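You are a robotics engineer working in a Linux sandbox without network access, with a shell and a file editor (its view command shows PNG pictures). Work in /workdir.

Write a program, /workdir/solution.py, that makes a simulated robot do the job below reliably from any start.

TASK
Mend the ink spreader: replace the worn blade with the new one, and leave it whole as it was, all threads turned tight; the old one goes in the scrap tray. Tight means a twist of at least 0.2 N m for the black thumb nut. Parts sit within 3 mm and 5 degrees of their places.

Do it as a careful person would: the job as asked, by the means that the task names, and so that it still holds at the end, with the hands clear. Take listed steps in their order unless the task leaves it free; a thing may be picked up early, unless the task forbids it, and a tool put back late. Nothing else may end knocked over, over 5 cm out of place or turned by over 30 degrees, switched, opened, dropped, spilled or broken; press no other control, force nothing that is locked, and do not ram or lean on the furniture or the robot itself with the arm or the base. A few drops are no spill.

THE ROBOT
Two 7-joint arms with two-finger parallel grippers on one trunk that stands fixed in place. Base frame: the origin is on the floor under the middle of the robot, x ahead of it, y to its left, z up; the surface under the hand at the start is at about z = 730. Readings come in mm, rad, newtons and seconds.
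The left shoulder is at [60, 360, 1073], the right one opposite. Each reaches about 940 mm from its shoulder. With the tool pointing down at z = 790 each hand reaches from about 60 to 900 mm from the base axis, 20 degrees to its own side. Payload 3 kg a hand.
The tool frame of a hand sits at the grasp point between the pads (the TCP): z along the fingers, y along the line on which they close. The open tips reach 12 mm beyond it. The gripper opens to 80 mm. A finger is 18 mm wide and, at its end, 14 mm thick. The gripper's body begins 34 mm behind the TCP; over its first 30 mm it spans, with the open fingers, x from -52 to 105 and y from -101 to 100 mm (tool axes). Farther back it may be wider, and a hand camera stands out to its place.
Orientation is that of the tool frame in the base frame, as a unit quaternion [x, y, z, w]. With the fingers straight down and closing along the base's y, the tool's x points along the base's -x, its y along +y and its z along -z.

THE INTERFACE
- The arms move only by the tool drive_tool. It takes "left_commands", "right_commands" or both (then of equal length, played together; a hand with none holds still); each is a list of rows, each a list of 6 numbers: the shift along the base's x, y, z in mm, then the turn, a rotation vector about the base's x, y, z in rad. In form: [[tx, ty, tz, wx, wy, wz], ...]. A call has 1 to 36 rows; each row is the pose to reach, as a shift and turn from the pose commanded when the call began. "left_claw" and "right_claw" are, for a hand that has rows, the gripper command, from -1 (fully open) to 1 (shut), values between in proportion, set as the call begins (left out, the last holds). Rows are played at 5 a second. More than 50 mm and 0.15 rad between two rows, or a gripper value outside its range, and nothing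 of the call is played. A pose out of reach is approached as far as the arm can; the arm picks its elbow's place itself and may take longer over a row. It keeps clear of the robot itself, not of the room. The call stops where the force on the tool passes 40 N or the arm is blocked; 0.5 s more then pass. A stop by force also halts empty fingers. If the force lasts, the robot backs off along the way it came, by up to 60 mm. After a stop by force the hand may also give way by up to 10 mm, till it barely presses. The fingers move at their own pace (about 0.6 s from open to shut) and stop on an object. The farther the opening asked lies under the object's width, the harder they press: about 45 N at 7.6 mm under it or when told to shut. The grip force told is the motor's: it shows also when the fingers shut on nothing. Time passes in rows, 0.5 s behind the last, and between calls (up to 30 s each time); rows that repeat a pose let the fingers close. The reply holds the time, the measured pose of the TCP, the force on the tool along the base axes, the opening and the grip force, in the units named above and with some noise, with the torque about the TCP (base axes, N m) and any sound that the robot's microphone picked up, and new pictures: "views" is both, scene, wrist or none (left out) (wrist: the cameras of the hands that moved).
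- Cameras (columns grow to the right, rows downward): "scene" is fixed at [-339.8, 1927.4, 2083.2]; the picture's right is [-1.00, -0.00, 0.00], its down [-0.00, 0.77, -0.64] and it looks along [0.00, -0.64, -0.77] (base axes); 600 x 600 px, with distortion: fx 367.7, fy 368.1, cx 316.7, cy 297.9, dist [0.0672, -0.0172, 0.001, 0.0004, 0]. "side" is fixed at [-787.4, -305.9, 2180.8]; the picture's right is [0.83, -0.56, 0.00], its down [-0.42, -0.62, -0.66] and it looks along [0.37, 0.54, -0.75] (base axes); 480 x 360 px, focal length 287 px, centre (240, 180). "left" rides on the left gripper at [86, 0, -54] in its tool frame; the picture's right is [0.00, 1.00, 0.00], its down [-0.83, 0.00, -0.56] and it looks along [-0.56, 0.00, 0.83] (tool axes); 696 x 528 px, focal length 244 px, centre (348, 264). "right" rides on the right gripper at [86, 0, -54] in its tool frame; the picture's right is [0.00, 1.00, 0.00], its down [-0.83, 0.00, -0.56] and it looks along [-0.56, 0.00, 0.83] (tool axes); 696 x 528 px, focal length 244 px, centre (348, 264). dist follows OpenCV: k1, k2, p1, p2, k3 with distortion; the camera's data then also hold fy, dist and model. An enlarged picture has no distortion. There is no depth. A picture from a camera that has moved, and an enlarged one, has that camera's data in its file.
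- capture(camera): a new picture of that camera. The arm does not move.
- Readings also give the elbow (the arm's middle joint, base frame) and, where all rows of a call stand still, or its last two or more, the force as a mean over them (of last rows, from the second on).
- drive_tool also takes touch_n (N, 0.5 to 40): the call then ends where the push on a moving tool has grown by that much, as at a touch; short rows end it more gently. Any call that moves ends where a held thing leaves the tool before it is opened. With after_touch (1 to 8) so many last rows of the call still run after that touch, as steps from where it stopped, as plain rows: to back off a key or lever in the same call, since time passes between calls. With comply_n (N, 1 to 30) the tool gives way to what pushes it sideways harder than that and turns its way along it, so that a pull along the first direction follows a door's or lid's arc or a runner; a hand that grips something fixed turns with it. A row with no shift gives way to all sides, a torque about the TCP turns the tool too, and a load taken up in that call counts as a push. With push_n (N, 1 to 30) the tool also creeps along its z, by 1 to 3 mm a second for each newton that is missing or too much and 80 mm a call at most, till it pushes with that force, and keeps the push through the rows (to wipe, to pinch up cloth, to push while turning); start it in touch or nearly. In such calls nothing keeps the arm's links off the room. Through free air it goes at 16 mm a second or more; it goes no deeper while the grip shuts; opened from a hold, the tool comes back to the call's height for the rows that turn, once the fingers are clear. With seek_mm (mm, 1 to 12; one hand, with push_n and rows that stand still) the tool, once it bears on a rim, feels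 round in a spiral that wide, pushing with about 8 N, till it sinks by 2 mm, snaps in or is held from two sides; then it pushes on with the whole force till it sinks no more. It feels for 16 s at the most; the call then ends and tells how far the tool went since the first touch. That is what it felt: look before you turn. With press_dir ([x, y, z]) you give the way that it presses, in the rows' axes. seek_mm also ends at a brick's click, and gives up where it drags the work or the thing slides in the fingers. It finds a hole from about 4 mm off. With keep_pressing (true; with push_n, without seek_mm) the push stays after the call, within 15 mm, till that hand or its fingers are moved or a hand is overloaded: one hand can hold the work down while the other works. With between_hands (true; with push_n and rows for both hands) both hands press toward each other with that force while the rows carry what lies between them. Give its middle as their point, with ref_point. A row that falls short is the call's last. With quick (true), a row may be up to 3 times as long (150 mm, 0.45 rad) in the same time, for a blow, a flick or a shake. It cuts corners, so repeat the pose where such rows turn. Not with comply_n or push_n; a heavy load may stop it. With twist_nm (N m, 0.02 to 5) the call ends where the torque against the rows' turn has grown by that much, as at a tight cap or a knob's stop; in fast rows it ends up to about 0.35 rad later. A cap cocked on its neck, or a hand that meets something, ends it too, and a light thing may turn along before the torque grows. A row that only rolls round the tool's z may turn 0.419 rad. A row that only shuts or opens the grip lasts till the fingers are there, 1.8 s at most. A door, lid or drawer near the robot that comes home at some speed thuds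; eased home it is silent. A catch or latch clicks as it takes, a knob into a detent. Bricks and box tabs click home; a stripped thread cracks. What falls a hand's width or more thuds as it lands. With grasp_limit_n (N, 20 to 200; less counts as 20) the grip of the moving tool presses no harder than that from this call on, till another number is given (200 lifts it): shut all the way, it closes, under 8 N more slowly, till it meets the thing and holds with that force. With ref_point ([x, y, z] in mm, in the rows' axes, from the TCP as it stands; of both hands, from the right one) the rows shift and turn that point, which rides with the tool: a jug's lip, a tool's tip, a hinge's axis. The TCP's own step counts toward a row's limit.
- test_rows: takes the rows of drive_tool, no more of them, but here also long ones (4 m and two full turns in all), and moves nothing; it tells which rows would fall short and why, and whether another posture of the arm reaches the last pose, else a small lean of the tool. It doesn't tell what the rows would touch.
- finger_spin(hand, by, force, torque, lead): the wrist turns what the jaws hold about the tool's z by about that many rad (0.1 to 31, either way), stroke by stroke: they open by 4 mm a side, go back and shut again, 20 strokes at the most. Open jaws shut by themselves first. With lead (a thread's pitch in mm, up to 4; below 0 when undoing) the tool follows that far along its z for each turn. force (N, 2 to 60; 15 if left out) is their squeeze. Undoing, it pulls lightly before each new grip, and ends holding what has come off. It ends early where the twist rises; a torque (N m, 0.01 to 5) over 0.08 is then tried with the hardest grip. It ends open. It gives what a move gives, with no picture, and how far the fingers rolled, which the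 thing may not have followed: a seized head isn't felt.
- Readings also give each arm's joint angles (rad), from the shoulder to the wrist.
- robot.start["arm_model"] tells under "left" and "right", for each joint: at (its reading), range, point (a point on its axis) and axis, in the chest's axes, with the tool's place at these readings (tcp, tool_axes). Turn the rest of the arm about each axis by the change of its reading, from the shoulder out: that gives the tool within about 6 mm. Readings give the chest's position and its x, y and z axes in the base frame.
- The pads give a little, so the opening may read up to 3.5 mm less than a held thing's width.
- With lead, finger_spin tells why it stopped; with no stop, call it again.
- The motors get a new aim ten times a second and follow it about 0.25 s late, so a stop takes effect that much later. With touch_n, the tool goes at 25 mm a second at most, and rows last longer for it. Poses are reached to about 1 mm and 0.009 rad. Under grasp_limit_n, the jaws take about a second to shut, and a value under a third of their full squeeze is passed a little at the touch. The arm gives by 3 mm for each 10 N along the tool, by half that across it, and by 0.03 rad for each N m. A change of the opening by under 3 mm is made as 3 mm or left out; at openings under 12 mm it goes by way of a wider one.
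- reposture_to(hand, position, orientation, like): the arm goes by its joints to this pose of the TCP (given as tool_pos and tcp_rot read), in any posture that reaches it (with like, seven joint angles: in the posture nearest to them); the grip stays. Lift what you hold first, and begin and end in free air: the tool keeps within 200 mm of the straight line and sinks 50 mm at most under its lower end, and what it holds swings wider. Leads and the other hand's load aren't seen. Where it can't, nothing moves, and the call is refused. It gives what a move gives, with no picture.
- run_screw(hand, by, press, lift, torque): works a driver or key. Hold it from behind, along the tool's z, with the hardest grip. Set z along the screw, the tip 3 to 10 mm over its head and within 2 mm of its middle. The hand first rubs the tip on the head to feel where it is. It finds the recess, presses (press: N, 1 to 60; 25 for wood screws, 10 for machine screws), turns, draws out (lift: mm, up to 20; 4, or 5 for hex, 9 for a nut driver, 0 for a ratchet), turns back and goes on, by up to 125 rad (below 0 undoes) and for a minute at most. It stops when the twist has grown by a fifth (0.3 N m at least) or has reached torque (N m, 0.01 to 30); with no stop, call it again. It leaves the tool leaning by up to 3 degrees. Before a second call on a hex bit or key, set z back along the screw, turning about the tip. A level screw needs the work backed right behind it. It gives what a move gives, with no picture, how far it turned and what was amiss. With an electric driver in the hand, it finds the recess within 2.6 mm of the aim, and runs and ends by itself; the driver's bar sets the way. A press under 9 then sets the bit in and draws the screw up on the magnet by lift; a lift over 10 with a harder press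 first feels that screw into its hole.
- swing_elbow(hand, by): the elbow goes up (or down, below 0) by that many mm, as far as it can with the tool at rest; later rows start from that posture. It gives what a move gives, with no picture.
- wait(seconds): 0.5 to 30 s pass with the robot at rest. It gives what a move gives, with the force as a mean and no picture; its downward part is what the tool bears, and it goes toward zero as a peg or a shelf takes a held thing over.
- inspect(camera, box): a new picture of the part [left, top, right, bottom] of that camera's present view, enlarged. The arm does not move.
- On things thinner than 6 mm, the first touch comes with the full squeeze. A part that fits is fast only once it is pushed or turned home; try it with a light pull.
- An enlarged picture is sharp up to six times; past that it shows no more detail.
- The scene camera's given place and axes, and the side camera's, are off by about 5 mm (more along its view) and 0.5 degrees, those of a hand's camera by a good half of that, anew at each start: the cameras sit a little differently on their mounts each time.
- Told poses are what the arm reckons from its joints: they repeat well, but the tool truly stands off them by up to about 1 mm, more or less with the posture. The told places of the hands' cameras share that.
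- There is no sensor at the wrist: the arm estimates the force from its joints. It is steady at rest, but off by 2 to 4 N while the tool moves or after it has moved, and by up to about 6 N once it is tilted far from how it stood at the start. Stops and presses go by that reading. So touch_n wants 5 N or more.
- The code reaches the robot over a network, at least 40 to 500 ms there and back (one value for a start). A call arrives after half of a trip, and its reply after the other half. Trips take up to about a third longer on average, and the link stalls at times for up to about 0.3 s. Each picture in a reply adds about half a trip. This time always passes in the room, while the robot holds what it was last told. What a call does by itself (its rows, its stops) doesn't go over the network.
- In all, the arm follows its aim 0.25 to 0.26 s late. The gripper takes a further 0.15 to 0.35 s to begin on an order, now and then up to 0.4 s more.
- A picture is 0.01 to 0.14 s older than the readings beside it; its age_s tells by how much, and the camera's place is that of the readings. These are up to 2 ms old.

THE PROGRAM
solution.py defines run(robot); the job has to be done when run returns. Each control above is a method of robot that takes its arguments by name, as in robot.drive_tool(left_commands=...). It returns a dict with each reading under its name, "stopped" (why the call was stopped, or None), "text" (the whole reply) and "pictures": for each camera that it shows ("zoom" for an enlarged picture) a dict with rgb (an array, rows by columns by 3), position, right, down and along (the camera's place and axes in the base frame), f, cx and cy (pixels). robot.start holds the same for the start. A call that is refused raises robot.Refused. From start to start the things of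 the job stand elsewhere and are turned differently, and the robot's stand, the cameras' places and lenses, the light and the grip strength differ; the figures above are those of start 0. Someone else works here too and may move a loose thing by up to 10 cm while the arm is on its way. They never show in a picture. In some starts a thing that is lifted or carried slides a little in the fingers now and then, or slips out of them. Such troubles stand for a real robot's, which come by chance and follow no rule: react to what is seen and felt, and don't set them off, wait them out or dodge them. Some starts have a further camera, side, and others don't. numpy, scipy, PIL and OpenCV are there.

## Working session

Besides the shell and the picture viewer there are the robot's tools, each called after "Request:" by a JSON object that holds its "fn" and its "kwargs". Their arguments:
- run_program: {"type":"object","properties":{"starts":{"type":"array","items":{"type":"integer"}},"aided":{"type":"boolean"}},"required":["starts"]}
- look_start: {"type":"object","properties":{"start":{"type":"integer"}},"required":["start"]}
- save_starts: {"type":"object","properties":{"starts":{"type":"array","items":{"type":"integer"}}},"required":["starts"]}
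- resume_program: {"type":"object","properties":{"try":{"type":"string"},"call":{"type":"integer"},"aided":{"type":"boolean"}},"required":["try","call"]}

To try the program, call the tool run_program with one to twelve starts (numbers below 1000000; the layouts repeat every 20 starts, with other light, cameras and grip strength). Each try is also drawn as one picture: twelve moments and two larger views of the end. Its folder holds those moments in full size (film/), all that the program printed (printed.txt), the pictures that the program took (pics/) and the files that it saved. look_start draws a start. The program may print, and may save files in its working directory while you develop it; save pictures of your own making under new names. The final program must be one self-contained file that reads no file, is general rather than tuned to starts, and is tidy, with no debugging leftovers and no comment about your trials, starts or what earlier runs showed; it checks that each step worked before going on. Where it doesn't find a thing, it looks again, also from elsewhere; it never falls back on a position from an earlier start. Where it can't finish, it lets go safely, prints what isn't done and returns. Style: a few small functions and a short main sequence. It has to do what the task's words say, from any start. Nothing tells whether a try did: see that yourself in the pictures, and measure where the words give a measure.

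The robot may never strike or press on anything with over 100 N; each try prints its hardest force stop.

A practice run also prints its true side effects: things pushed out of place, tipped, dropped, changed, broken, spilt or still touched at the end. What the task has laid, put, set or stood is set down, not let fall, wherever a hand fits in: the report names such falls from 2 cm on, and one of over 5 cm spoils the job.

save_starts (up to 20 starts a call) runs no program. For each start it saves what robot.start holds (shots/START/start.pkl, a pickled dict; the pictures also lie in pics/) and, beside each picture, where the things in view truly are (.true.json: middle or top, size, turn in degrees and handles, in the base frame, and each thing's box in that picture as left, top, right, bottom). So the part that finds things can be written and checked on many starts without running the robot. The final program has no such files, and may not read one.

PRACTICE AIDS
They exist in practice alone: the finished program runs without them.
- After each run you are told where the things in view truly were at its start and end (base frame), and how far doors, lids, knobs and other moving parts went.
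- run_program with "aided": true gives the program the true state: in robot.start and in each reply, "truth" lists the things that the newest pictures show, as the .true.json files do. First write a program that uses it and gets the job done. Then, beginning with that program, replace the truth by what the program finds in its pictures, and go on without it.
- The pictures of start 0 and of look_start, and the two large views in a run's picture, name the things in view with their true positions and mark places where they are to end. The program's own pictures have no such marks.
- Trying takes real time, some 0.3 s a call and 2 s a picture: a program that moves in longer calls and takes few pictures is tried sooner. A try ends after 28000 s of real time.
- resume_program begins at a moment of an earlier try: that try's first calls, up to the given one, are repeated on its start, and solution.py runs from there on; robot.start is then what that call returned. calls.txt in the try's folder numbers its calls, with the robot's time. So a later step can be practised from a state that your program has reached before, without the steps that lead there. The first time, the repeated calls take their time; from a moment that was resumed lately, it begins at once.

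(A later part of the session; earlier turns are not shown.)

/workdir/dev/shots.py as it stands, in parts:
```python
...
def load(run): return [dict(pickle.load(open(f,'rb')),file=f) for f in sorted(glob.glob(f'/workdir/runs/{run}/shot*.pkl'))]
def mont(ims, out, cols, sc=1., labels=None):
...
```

Request:
{"fn": "run_program", "kwargs": {"starts": [60,61,62,63,64,65,66,67,68,69], "aided": true}}

```text
start 60: the program crashed; ended at 92 s after 49 calls; force stops 0; side effects: none; picture: runs/025_start60/film.png
truly, at the start (base frame, mm): new blade middle [645.0, -108.0, 734.0], turned 14.0 degrees; long clamp bar middle [731.0, 90.0, 768.0], turned -90.0 degrees; black thumb nut middle [731.0, 155.0, 780.0], turned -90.0 degrees; black thumb nut middle [731.0, 90.0, 780.0], turned -90.0 degrees; black thumb nut middle [731.0, 25.0, 780.0], turned -90.0 degrees; worn blade middle [718.0, 90.0, 758.0], turned -90.0 degrees; blade scrap top [685.0, 310.0, 734.0], turned -86.0 degrees; red thumb nut middle [630.0, -485.0, 737.0], turned -90.0 degrees; red thumb nut middle [695.0, -485.0, 737.0], turned -90.0 degrees; scrap tray middle [685.0, 310.0, 742.0], turned -86.0 degrees; squeegee handle middle [765.0, 90.0, 760.0], turned -90.0 degrees; short clamp bar middle [830.0, -485.0, 735.0], turned 1.0 degrees; corner guide middle [645.0, -560.0, 738.0], turned 4.0 degrees; corner guide middle [727.0, -560.0, 738.0], turned -85.0 degrees
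truly, at the end (base frame, mm): new blade middle [645.0, -108.0, 734.0], turned 14.0 degrees; long clamp bar middle [731.0, 90.0, 768.0], turned -90.0 degrees; black thumb nut middle [731.0, 155.0, 780.0], turned -90.0 degrees; black thumb nut middle [731.0, 90.0, 780.0], turned -90.0 degrees; black thumb nut middle [731.0, 25.0, 780.0], turned -90.0 degrees; worn blade middle [718.0, 90.0, 758.0], turned -90.0 degrees; blade scrap top [685.0, 310.0, 734.0], turned -86.0 degrees; squeegee handle middle [765.0, 90.0, 760.0], turned -90.0 degrees; squeegee leaflet middle [974.0, 201.0, 863.0], turned -90.0 degrees; scrap tray middle [685.0, 310.0, 742.0], turned -86.0 degrees; red lock middle [595.0, 590.0, 740.0], turned -75.0 degrees; drop block middle [700.0, 540.0, 742.0], turned -100.0 degrees; letter r block middle [595.0, 700.0, 742.0], turned -165.0 degrees
Traceback (most recent call last):
  File "solution.py", line 982, in run
    try: _run(Counted(robot))
         ~~~~^^^^^^^^^^^^^^^^
  File "solution.py", line 989, in _run
    for arm in job.arms: job.calibrate(arm)
                         ~~~~~~~~~~~~~^^^^^
  File "solution.py", line 618, in calibrate
    require(len(seen) >= 9 and miss < 0.7, "the views of the nuts do not agree")
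    ~~~~~~~^^^^^^^^^^^^^^^^^^^^^^^^^^^^^^^^^^^^^^^^^^^^^^^^^^^^^^^^^^^^^^^^^^^^^
  File "solution.py", line 47, in require
    raise Trouble(complaint)
<run_path>.Trouble: the views of the nuts do not agree

start 61: the program ran to its end; ended at 474 s after 241 calls; force stops 0; side effects: none; picture: runs/025_start61/film.png
truly, at the start (base frame, mm): new blade middle [628.0, -243.0, 734.0], turned -79.0 degrees; long clamp bar middle [731.0, -60.0, 768.0], turned -90.0 degrees; black thumb nut middle [731.0, 5.0, 780.0], turned -90.0 degrees; black thumb nut middle [731.0, -60.0, 780.0], turned -90.0 degrees; black thumb nut middle [731.0, -125.0, 780.0], turned -90.0 degrees; worn blade middle [718.0, -60.0, 758.0], turned -90.0 degrees; blade scrap top [698.0, 202.0, 734.0], turned -74.0 degrees; scrap tray middle [698.0, 202.0, 742.0], turned -74.0 degrees; squeegee handle middle [765.0, -60.0, 760.0], turned -90.0 degrees; drop block middle [700.0, 390.0, 742.0], turned -100.0 degrees; red lock middle [595.0, 440.0, 740.0], turned -75.0 degrees; red thumb nut middle [630.0, -635.0, 737.0], turned -90.0 degrees
truly, at the end (base frame, mm): new blade middle [628.0, -243.0, 734.0], turned -79.0 degrees; long clamp bar middle [730.0, -60.0, 768.0], turned -90.0 degrees; black thumb nut middle [730.0, 6.0, 786.0], turned 31.0 degrees; black thumb nut middle [709.0, -59.0, 774.0], turned 39.0 degrees; black thumb nut middle [643.0, -132.0, 744.0], turned 103.0 degrees; worn blade middle [717.0, -59.0, 758.0], turned -90.0 degrees; blade scrap top [698.0, 202.0, 734.0], turned -74.0 degrees; red lock middle [595.0, 440.0, 740.0], turned -75.0 degrees; letter r block middle [595.0, 550.0, 742.0], turned -165.0 degrees; drop block middle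 [700.0, 390.0, 742.0], turned -100.0 degrees; letter n block middle [590.0, 670.0, 742.0], turned -82.0 degrees; red thumb nut middle [630.0, -635.0, 737.0], turned -90.0 degrees

start 62: the program ran to its end; ended at 492 s after 254 calls; force stops 0; side effects: none; picture: runs/025_start62/film.png
truly, at the start (base frame, mm): new blade middle [594.0, -324.0, 734.0], turned 180.0 degrees; long clamp bar middle [681.0, -60.0, 768.0], turned -90.0 degrees; black thumb nut middle [681.0, 5.0, 780.0], turned -90.0 degrees; black thumb nut middle [681.0, -60.0, 780.0], turned -90.0 degrees; black thumb nut middle [681.0, -125.0, 780.0], turned -90.0 degrees; worn blade middle [668.0, -60.0, 758.0], turned -90.0 degrees; blade scrap top [822.0, 223.0, 734.0], turned -82.0 degrees; squeegee handle middle [715.0, -60.0, 760.0], turned -90.0 degrees; drop block middle [650.0, 390.0, 742.0], turned -100.0 degrees; red lock middle [545.0, 440.0, 740.0], turned -75.0 degrees; red thumb nut middle [580.0, -635.0, 737.0], turned -90.0 degrees; scrap tray middle [822.0, 223.0, 742.0], turned -82.0 degrees; red thumb nut middle [645.0, -635.0, 737.0], turned -90.0 degrees
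truly, at the end (base frame, mm): new blade middle [594.0, -324.0, 734.0], turned 180.0 degrees; long clamp bar middle [681.0, -59.0, 768.0], turned -90.0 degrees; black thumb nut middle [601.0, 33.0, 737.0], turned -4.0 degrees; black thumb nut middle [602.0, -60.0, 737.0], turned -93.0 degrees; black thumb nut middle [599.0, -150.0, 737.0], turned -93.0 degrees; worn blade middle [667.0, -59.0, 758.0], turned -90.0 degrees; blade scrap top [822.0, 223.0, 734.0], turned -82.0 degrees; red lock middle [545.0, 440.0, 740.0], turned -75.0 degrees; letter r block middle [545.0, 550.0, 742.0], turned -165.0 degrees; drop block middle [650.0, 390.0, 742.0], turned -100.0 degrees; red thumb nut middle [580.0, -635.0, 737.0], turned -90.0 degrees; letter n block middle [540.0, 670.0, 742.0], turned -82.0 degrees; red thumb nut middle [645.0, -635.0, 737.0], turned -90.0 degrees

start 63: the program ran to its end; ended at 448 s after 250 calls; force stops 0; side effects: none; picture: runs/025_start63/film.png
truly, at the start (base frame, mm): new blade middle [449.0, -154.0, 734.0], turned 105.0 degrees; long clamp bar middle [581.0, -60.0, 768.0], turned -90.0 degrees; black thumb nut middle [581.0, 5.0, 780.0], turned -90.0 degrees; black thumb nut middle [581.0, -60.0, 780.0], turned -90.0 degrees; black thumb nut middle [581.0, -125.0, 780.0], turned -90.0 degrees; worn blade middle [568.0, -60.0, 758.0], turned -90.0 degrees; blade scrap top [511.0, 208.0, 734.0], turned -86.0 degrees; scrap tray middle [511.0, 208.0, 742.0], turned -86.0 degrees; drop block middle [550.0, 390.0, 742.0], turned -100.0 degrees; letter t block middle [655.0, 395.0, 742.0], turned 80.0 degrees; squeegee handle middle [615.0, -60.0, 760.0], turned -90.0 degrees; red lock middle [445.0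, 440.0, 740.0], turned -75.0 degrees
truly, at the end (base frame, mm): new blade middle [449.0, -154.0, 734.0], turned 105.0 degrees; long clamp bar middle [581.0, -59.0, 768.0], turned -90.0 degrees; black thumb nut middle [530.0, 13.0, 744.0], turned 98.0 degrees; black thumb nut middle [510.0, 134.0, 744.0], turned 83.0 degrees; black thumb nut middle [555.0, -131.0, 777.0], turned 119.0 degrees; worn blade middle [568.0, -59.0, 758.0], turned -90.0 degrees; blade scrap top [511.0, 208.0, 734.0], turned -86.0 degrees; red lock middle [445.0, 440.0, 740.0], turned -75.0 degrees; letter r block middle [445.0, 550.0, 742.0], turned -165.0 degrees; drop block middle [550.0, 390.0, 742.0], turned -100.0 degrees; red thumb nut middle [480.0, -635.0, 737.0], turned -90.0 degrees; scrap tray middle [511.0, 208.0, 742.0], turned -86.0 degrees; letter n block middle [440.0, 670.0, 742.0], turned -82.0 degrees; letter t block middle [655.0, 395.0, 742.0], turned 80.0 degrees; red thumb nut middle [545.0, -635.0, 737.0], turned -90.0 degrees; corner guide middle [495.0, -710.0, 738.0], turned 4.0 degrees

start 64: the program ran to its end; ended at 452 s after 241 calls; force stops 0; side effects: none; picture: runs/025_start64/film.png
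truly, at the start (base frame, mm): new blade middle [735.0, -151.0, 734.0], turned -151.0 degrees; long clamp bar middle [681.0, 90.0, 768.0], turned -90.0 degrees; black thumb nut middle [681.0, 155.0, 780.0], turned -90.0 degrees; black thumb nut middle [681.0, 90.0, 780.0], turned -90.0 degrees; black thumb nut middle [681.0, 25.0, 780.0], turned -90.0 degrees; worn blade middle [668.0, 90.0, 758.0], turned -90.0 degrees; blade scrap top [633.0, 368.0, 734.0], turned -98.0 degrees; scrap tray middle [633.0, 368.0, 742.0], turned -98.0 degrees; drop block middle [650.0, 540.0, 742.0], turned -100.0 degrees; squeegee handle middle [715.0, 90.0, 760.0], turned -90.0 degrees; red lock middle [545.0, 590.0, 740.0], turned -75.0 degrees; letter t block middle [755.0, 545.0, 742.0], turned 80.0 degrees
truly, at the end (base frame, mm): new blade middle [735.0, -151.0, 734.0], turned -151.0 degrees; long clamp bar middle [680.0, 91.0, 768.0], turned -90.0 degrees; black thumb nut middle [681.0, 156.0, 786.0], turned 32.0 degrees; black thumb nut middle [659.0, 91.0, 774.0], turned 43.0 degrees; black thumb nut middle [681.0, 26.0, 786.0], turned 32.0 degrees; worn blade middle [667.0, 91.0, 758.0], turned -90.0 degrees; blade scrap top [633.0, 368.0, 734.0], turned -98.0 degrees; red thumb nut middle [580.0, -485.0, 737.0], turned -90.0 degrees; red lock middle [545.0, 590.0, 740.0], turned -75.0 degrees; corner guide middle [595.0, -560.0, 738.0], turned 4.0 degrees; scrap tray middle [633.0, 368.0, 742.0], turned -98.0 degrees; red thumb nut middle [645.0, -485.0, 737.0], turned -90.0 degrees; drop block middle [650.0, 540.0, 742.0], turned -100.0 degrees; corner guide middle [677.0, -560.0, 738.0], turned -85.0 degrees; letter r block middle [545.0, 700.0, 742.0], turned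 -165.0 degrees

start 65: the program ran to its end; ended at 437 s after 247 calls; force stops 0; side effects: none; picture: runs/025_start65/film.png
truly, at the start (base frame, mm): new blade middle [626.0, 176.0, 734.0], turned 70.0 degrees; long clamp bar middle [731.0, 90.0, 768.0], turned -90.0 degrees; black thumb nut middle [731.0, 155.0, 780.0], turned -90.0 degrees; black thumb nut middle [731.0, 90.0, 780.0], turned -90.0 degrees; black thumb nut middle [731.0, 25.0, 780.0], turned -90.0 degrees; worn blade middle [718.0, 90.0, 758.0], turned -90.0 degrees; blade scrap top [733.0, 380.0, 734.0], turned -101.0 degrees; scrap tray middle [733.0, 380.0, 742.0], turned -101.0 degrees; red lock middle [595.0, 590.0, 740.0], turned -75.0 degrees; drop block middle [700.0, 540.0, 742.0], turned -100.0 degrees; squeegee handle middle [765.0, 90.0, 760.0], turned -90.0 degrees
truly, at the end (base frame, mm): new blade middle [626.0, 176.0, 734.0], turned 70.0 degrees; long clamp bar middle [731.0, 91.0, 768.0], turned -90.0 degrees; black thumb nut middle [731.0, 156.0, 786.0], turned 31.0 degrees; black thumb nut middle [608.0, 94.0, 746.0], turned 139.0 degrees; black thumb nut middle [710.0, 23.0, 774.0], turned 43.0 degrees; worn blade middle [718.0, 91.0, 758.0], turned -90.0 degrees; blade scrap top [733.0, 380.0, 734.0], turned -101.0 degrees; red thumb nut middle [630.0, -485.0, 737.0], turned -90.0 degrees; red lock middle [595.0, 590.0, 740.0], turned -75.0 degrees; corner guide middle [645.0, -560.0, 738.0], turned 4.0 degrees; red thumb nut middle [695.0, -485.0, 737.0], turned -90.0 degrees; drop block middle [700.0, 540.0, 742.0], turned -100.0 degrees; scrap tray middle [733.0, 380.0, 742.0], turned -101.0 degrees; letter r block middle [595.0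, 700.0, 742.0], turned -165.0 degrees; corner guide middle [727.0, -560.0, 738.0], turned -85.0 degrees

start 66: the program crashed; ended at 91 s after 49 calls; force stops 0; side effects: none; picture: runs/025_start66/film.png
truly, at the start (base frame, mm): new blade middle [635.0, -201.0, 734.0], turned -180.0 degrees; long clamp bar middle [731.0, 40.0, 768.0], turned -90.0 degrees; black thumb nut middle [731.0, 105.0, 780.0], turned -90.0 degrees; black thumb nut middle [731.0, 40.0, 780.0], turned -90.0 degrees; black thumb nut middle [731.0, -25.0, 780.0], turned -90.0 degrees; worn blade middle [718.0, 40.0, 758.0], turned -90.0 degrees; blade scrap top [667.0, 286.0, 734.0], turned -83.0 degrees; scrap tray middle [667.0, 286.0, 742.0], turned -83.0 degrees; drop block middle [700.0, 490.0, 742.0], turned -100.0 degrees; red lock middle [595.0, 540.0, 740.0], turned -75.0 degrees; letter t block middle [805.0, 495.0, 742.0], turned 80.0 degrees; squeegee handle middle [765.0, 40.0, 760.0], turned -90.0 degrees; letter r block middle [595.0, 650.0, 742.0], turned -165.0 degrees; red thumb nut middle [630.0, -535.0, 737.0], turned -90.0 degrees
truly, at the end (base frame, mm): new blade middle [635.0, -201.0, 734.0], turned -180.0 degrees; long clamp bar middle [731.0, 40.0, 768.0], turned -90.0 degrees; black thumb nut middle [731.0, 105.0, 780.0], turned -90.0 degrees; black thumb nut middle [731.0, 40.0, 780.0], turned -90.0 degrees; black thumb nut middle [731.0, -25.0, 780.0], turned -90.0 degrees; worn blade middle [718.0, 40.0, 758.0], turned -90.0 degrees; blade scrap top [667.0, 286.0, 734.0], turned -83.0 degrees; squeegee handle middle [765.0, 40.0, 760.0], turned -90.0 degrees; squeegee leaflet middle [1034.0, 82.0, 863.0], turned -92.0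 degrees; scrap tray middle [667.0, 286.0, 742.0], turned -83.0 degrees; red lock middle [595.0, 540.0, 740.0], turned -75.0 degrees; letter r block middle [595.0, 650.0, 742.0], turned -165.0 degrees; drop block middle [700.0, 490.0, 742.0], turned -100.0 degrees
Traceback (most recent call last):
  File "solution.py", line 982, in run
    try: _run(Counted(robot))
         ~~~~^^^^^^^^^^^^^^^^
  File "solution.py", line 989, in _run
    for arm in job.arms: job.calibrate(arm)
                         ~~~~~~~~~~~~~^^^^^
  File "solution.py", line 618, in calibrate
    require(len(seen) >= 9 and miss < 0.7, "the views of the nuts do not agree")
    ~~~~~~~^^^^^^^^^^^^^^^^^^^^^^^^^^^^^^^^^^^^^^^^^^^^^^^^^^^^^^^^^^^^^^^^^^^^^
  File "solution.py", line 47, in require
    raise Trouble(complaint)
<run_path>.Trouble: the views of the nuts do not agree

start 67: the program ran to its end; ended at 482 s after 234 calls; force stops 0; side effects: none; picture: runs/025_start67/film.png
truly, at the start (base frame, mm): new blade middle [585.0, -196.0, 734.0], turned -6.0 degrees; long clamp bar middle [681.0, 40.0, 768.0], turned -90.0 degrees; black thumb nut middle [681.0, 105.0, 780.0], turned -90.0 degrees; black thumb nut middle [681.0, 40.0, 780.0], turned -90.0 degrees; black thumb nut middle [681.0, -25.0, 780.0], turned -90.0 degrees; worn blade middle [668.0, 40.0, 758.0], turned -90.0 degrees; blade scrap top [742.0, 347.0, 734.0], turned -75.0 degrees; scrap tray middle [742.0, 347.0, 742.0], turned -75.0 degrees; drop block middle [650.0, 490.0, 742.0], turned -100.0 degrees; red lock middle [545.0, 540.0, 740.0], turned -75.0 degrees; letter t block middle [755.0, 495.0, 742.0], turned 80.0 degrees; squeegee handle middle [715.0, 40.0, 760.0], turned -90.0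 degrees; red thumb nut middle [645.0, -535.0, 737.0], turned -90.0 degrees; red thumb nut middle [580.0, -535.0, 737.0], turned -90.0 degrees; letter r block middle [545.0, 650.0, 742.0], turned -165.0 degrees; short clamp bar middle [780.0, -535.0, 735.0], turned 1.0 degrees
truly, at the end (base frame, mm): new blade middle [585.0, -196.0, 734.0], turned -6.0 degrees; long clamp bar middle [681.0, 40.0, 768.0], turned -90.0 degrees; black thumb nut middle [681.0, 105.0, 786.0], turned 30.0 degrees; black thumb nut middle [681.0, 40.0, 786.0], turned 33.0 degrees; black thumb nut middle [681.0, -25.0, 786.0], turned 32.0 degrees; worn blade middle [668.0, 40.0, 758.0], turned -90.0 degrees; blade scrap top [742.0, 347.0, 734.0], turned -75.0 degrees; red lock middle [545.0, 540.0, 740.0], turned -75.0 degrees; red thumb nut middle [580.0, -535.0, 737.0], turned -90.0 degrees; drop block middle [650.0, 490.0, 742.0], turned -100.0 degrees; letter r block middle [545.0, 650.0, 742.0], turned -165.0 degrees; red thumb nut middle [645.0, -535.0, 737.0], turned -90.0 degrees; corner guide middle [595.0, -610.0, 738.0], turned 4.0 degrees; corner guide middle [677.0, -610.0, 738.0], turned -85.0 degrees

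start 68: the program ran to its end; ended at 480 s after 237 calls; force stops 0; side effects: none; picture: runs/025_start68/film.png
truly, at the start (base frame, mm): new blade middle [605.0, -324.0, 734.0], turned 164.0 degrees; long clamp bar middle [631.0, -110.0, 768.0], turned -90.0 degrees; black thumb nut middle [631.0, -45.0, 780.0], turned -90.0 degrees; black thumb nut middle [631.0, -110.0, 780.0], turned -90.0 degrees; black thumb nut middle [631.0, -175.0, 780.0], turned -90.0 degrees; worn blade middle [618.0, -110.0, 758.0], turned -90.0 degrees; blade scrap top [578.0, 159.0, 734.0], turned -85.0 degrees; scrap tray middle [578.0, 159.0, 742.0], turned -85.0 degrees; drop block middle [600.0, 340.0, 742.0], turned -100.0 degrees; letter t block middle [705.0, 345.0, 742.0], turned 80.0 degrees; squeegee handle middle [665.0, -110.0, 760.0], turned -90.0 degrees; red lock middle [495.0, 390.0, 740.0], turned -75.0 degrees; squeegee leaflet middle [918.0, -71.0, 863.0], turned -97.0 degrees
truly, at the end (base frame, mm): new blade middle [605.0, -324.0, 734.0], turned 164.0 degrees; long clamp bar middle [630.0, -111.0, 768.0], turned -90.0 degrees; black thumb nut middle [502.0, -81.0, 737.0], turned -146.0 degrees; black thumb nut middle [630.0, -110.0, 786.0], turned 33.0 degrees; black thumb nut middle [602.0, -185.0, 770.0], turned 32.0 degrees; worn blade middle [617.0, -111.0, 758.0], turned -90.0 degrees; blade scrap top [578.0, 159.0, 734.0], turned -85.0 degrees; red lock middle [495.0, 390.0, 740.0], turned -75.0 degrees; letter r block middle [495.0, 500.0, 742.0], turned -165.0 degrees; drop block middle [600.0, 340.0, 742.0], turned -100.0 degrees; letter n block middle [490.0, 620.0, 742.0], turned -82.0 degrees; red thumb nut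 middle [530.0, -685.0, 737.0], turned -90.0 degrees; letter t block middle [705.0, 345.0, 742.0], turned 80.0 degrees; scrap tray middle [578.0, 159.0, 742.0], turned -85.0 degrees; red thumb nut middle [595.0, -685.0, 737.0], turned -90.0 degrees; leaf block middle [495.0, 740.0, 742.0], turned -10.0 degrees

start 69: the program ran to its end; ended at 502 s after 246 calls; force stops 0; side effects: none; picture: runs/025_start69/film.png
truly, at the start (base frame, mm): new blade middle [501.0, -271.0, 734.0], turned -168.0 degrees; long clamp bar middle [581.0, -60.0, 768.0], turned -90.0 degrees; black thumb nut middle [581.0, 5.0, 780.0], turned -90.0 degrees; black thumb nut middle [581.0, -60.0, 780.0], turned -90.0 degrees; black thumb nut middle [581.0, -125.0, 780.0], turned -90.0 degrees; worn blade middle [568.0, -60.0, 758.0], turned -90.0 degrees; blade scrap top [628.0, 189.0, 734.0], turned -97.0 degrees; scrap tray middle [628.0, 189.0, 742.0], turned -97.0 degrees; squeegee handle middle [615.0, -60.0, 760.0], turned -90.0 degrees; squeegee leaflet middle [791.0, -162.0, 863.0], turned -87.0 degrees; letter t block middle [655.0, 395.0, 742.0], turned 80.0 degrees; drop block middle [550.0, 390.0, 742.0], turned -100.0 degrees
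truly, at the end (base frame, mm): new blade middle [501.0, -271.0, 734.0], turned -168.0 degrees; long clamp bar middle [580.0, -59.0, 768.0], turned -90.0 degrees; black thumb nut middle [552.0, 15.0, 770.0], turned 32.0 degrees; black thumb nut middle [559.0, -59.0, 774.0], turned 38.0 degrees; black thumb nut middle [580.0, -124.0, 786.0], turned 32.0 degrees; worn blade middle [567.0, -59.0, 758.0], turned -90.0 degrees; blade scrap top [628.0, 189.0, 734.0], turned -97.0 degrees; red lock middle [445.0, 440.0, 740.0], turned -75.0 degrees; letter r block middle [445.0, 550.0, 742.0], turned -165.0 degrees; drop block middle [550.0, 390.0, 742.0], turned -100.0 degrees; red thumb nut middle [480.0, -635.0, 737.0], turned -90.0 degrees; letter n block middle [440.0, 670.0, 742.0], turned -82.0 degrees; letter t block middle [655.0, 395.0, 742.0], turned 80.0 degrees; red thumb nut middle [545.0, -635.0, 737.0], turned -90.0 degrees; corner guide middle [495.0, -710.0, 738.0], turned 4.0 degrees; scrap tray middle [628.0, 189.0, 742.0], turned -97.0 degrees
```

```bash
cd /workdir; for d in runs/025_*; do echo $d; grep "DROP\|TROUBLE\|wound\|SHORT" $d/log.txt | cut -c1-220; done; cd dev; python3 -c "
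import shots,glob
ims=[];lab=[]
for d in sorted(glob.glob('/workdir/runs/025_*')):
    S=[s for s in shots.load(d.split('/')[-1]) if s['tag']=='drop']
    if S: ims.append(S[-1]['rgb'][60:380,130:570]); lab.append(d[-2:])
shots.mont(ims,'/tmp/m.png',4,0.85,lab)"
```

```text
runs/025_start60
runs/025_start61
DROP thumb nut -1 moved 8 [([-1.0, 65.0, 50.0], -90.0, 0), ([-0.0, 0.0, 50.0], -90.0, 0), ([-88.0, -72.0, 14.0], 103.0, 90)]
DROP thumb nut 1 moved 0 [([-1.0, 66.0, 56.0], 31.0, 0), ([-0.0, 1.0, 50.0], -90.0, 0), ([-88.0, -72.0, 14.0], 103.0, 90)]
DROP thumb nut 0 moved 16 [([-1.0, 66.0, 56.0], 31.0, 0), ([-22.0, 1.0, 44.0], 39.0, 42), ([-88.0, -72.0, 14.0], 103.0, 90)]
runs/025_start62
TROUBLE the clamp bar does not come up
runs/025_start63
DROP thumb nut -1 moved 8 [([-1.0, 66.0, 50.0], -90.0, 0), ([-1.0, 1.0, 50.0], -90.0, 0), ([-26.0, -70.0, 47.0], 119.0, 90)]
DROP thumb nut 1 moved 8 [([-51.0, 73.0, 14.0], 98.0, 90), ([-0.0, 1.0, 50.0], -90.0, 0), ([-26.0, -70.0, 47.0], 119.0, 90)]
DROP thumb nut 0 moved 8 [([-51.0, 73.0, 14.0], 98.0, 90), ([-71.0, 194.0, 14.0], 83.0, 90), ([-26.0, -71.0, 47.0], 119.0, 90)]
runs/025_start64
DROP thumb nut -1 moved 0 [([0.0, 65.0, 50.0], -90.0, 0), ([0.0, -0.0, 50.0], -90.0, 0), ([0.0, -65.0, 56.0], 32.0, 0)]
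DROP thumb nut 1 moved 0 [([0.0, 66.0, 56.0], 32.0, 0), ([0.0, 1.0, 50.0], -90.0, 0), ([0.0, -64.0, 56.0], 32.0, 0)]
DROP thumb nut 0 moved 16 [([0.0, 66.0, 56.0], 32.0, 0), ([-22.0, 1.0, 44.0], 43.0, 42), ([0.0, -64.0, 56.0], 32.0, 0)]
runs/025_start65
DROP thumb nut -1 moved 17 [([-1.0, 66.0, 50.0], -90.0, 0), ([-1.0, 1.0, 50.0], -90.0, 0), ([-21.0, -70.0, 44.0], 39.0, 44)]
DROP thumb nut 1 moved 0 [([-1.0, 66.0, 56.0], 31.0, 0), ([-1.0, 1.0, 50.0], -90.0, 0), ([-22.0, -69.0, 44.0], 40.0, 42)]
DROP thumb nut 0 moved 16 [([-1.0, 66.0, 56.0], 31.0, 0), ([-124.0, 4.0, 16.0], 139.0, 180), ([-22.0, -67.0, 44.0], 43.0, 42)]
runs/025_start66
runs/025_start67
DROP thumb nut -1 moved 0 [([-1.0, 65.0, 50.0], -90.0, 0), ([-1.0, -0.0, 50.0], -90.0, 0), ([-1.0, -65.0, 56.0], 32.0, 0)]
DROP thumb nut 1 moved 0 [([-1.0, 65.0, 56.0], 30.0, 0), ([0.0, -0.0, 50.0], -90.0, 0), ([0.0, -65.0, 56.0], 32.0, 0)]
DROP thumb nut 0 moved 0 [([0.0, 65.0, 56.0], 30.0, 0), ([0.0, -0.0, 56.0], 33.0, 0), ([0.0, -65.0, 56.0], 32.0, 0)]
runs/025_start68
DROP thumb nut -1 moved 29 [([-0.0, 65.0, 50.0], -90.0, 0), ([-0.0, 0.0, 50.0], -90.0, 0), ([-28.0, -74.0, 40.0], 31.0, 0)]
DROP thumb nut 1 moved 8 [([-129.0, 29.0, 7.0], -146.0, 180), ([-1.0, -1.0, 50.0], -90.0, 0), ([-29.0, -75.0, 40.0], 32.0, 0)]
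DROP thumb nut 0 moved 0 [([-129.0, 29.0, 7.0], -146.0, 180), ([-1.0, 0.0, 56.0], 33.0, 0), ([-29.0, -75.0, 40.0], 32.0, 0)]
runs/025_start69
DROP thumb nut -1 moved 0 [([1.0, 66.0, 50.0], -90.0, 0), ([1.0, 1.0, 50.0], -90.0, 0), ([1.0, -64.0, 56.0], 32.0, 0)]
DROP thumb nut 1 moved 29 [([-28.0, 75.0, 40.0], 32.0, 0), ([1.0, 1.0, 50.0], -90.0, 0), ([-0.0, -64.0, 56.0], 32.0, 0)]
DROP thumb nut 0 moved 16 [([-28.0, 75.0, 40.0], 32.0, 0), ([-21.0, 1.0, 44.0], 38.0, 41), ([-0.0, -64.0, 56.0], 32.0, 0)]
```

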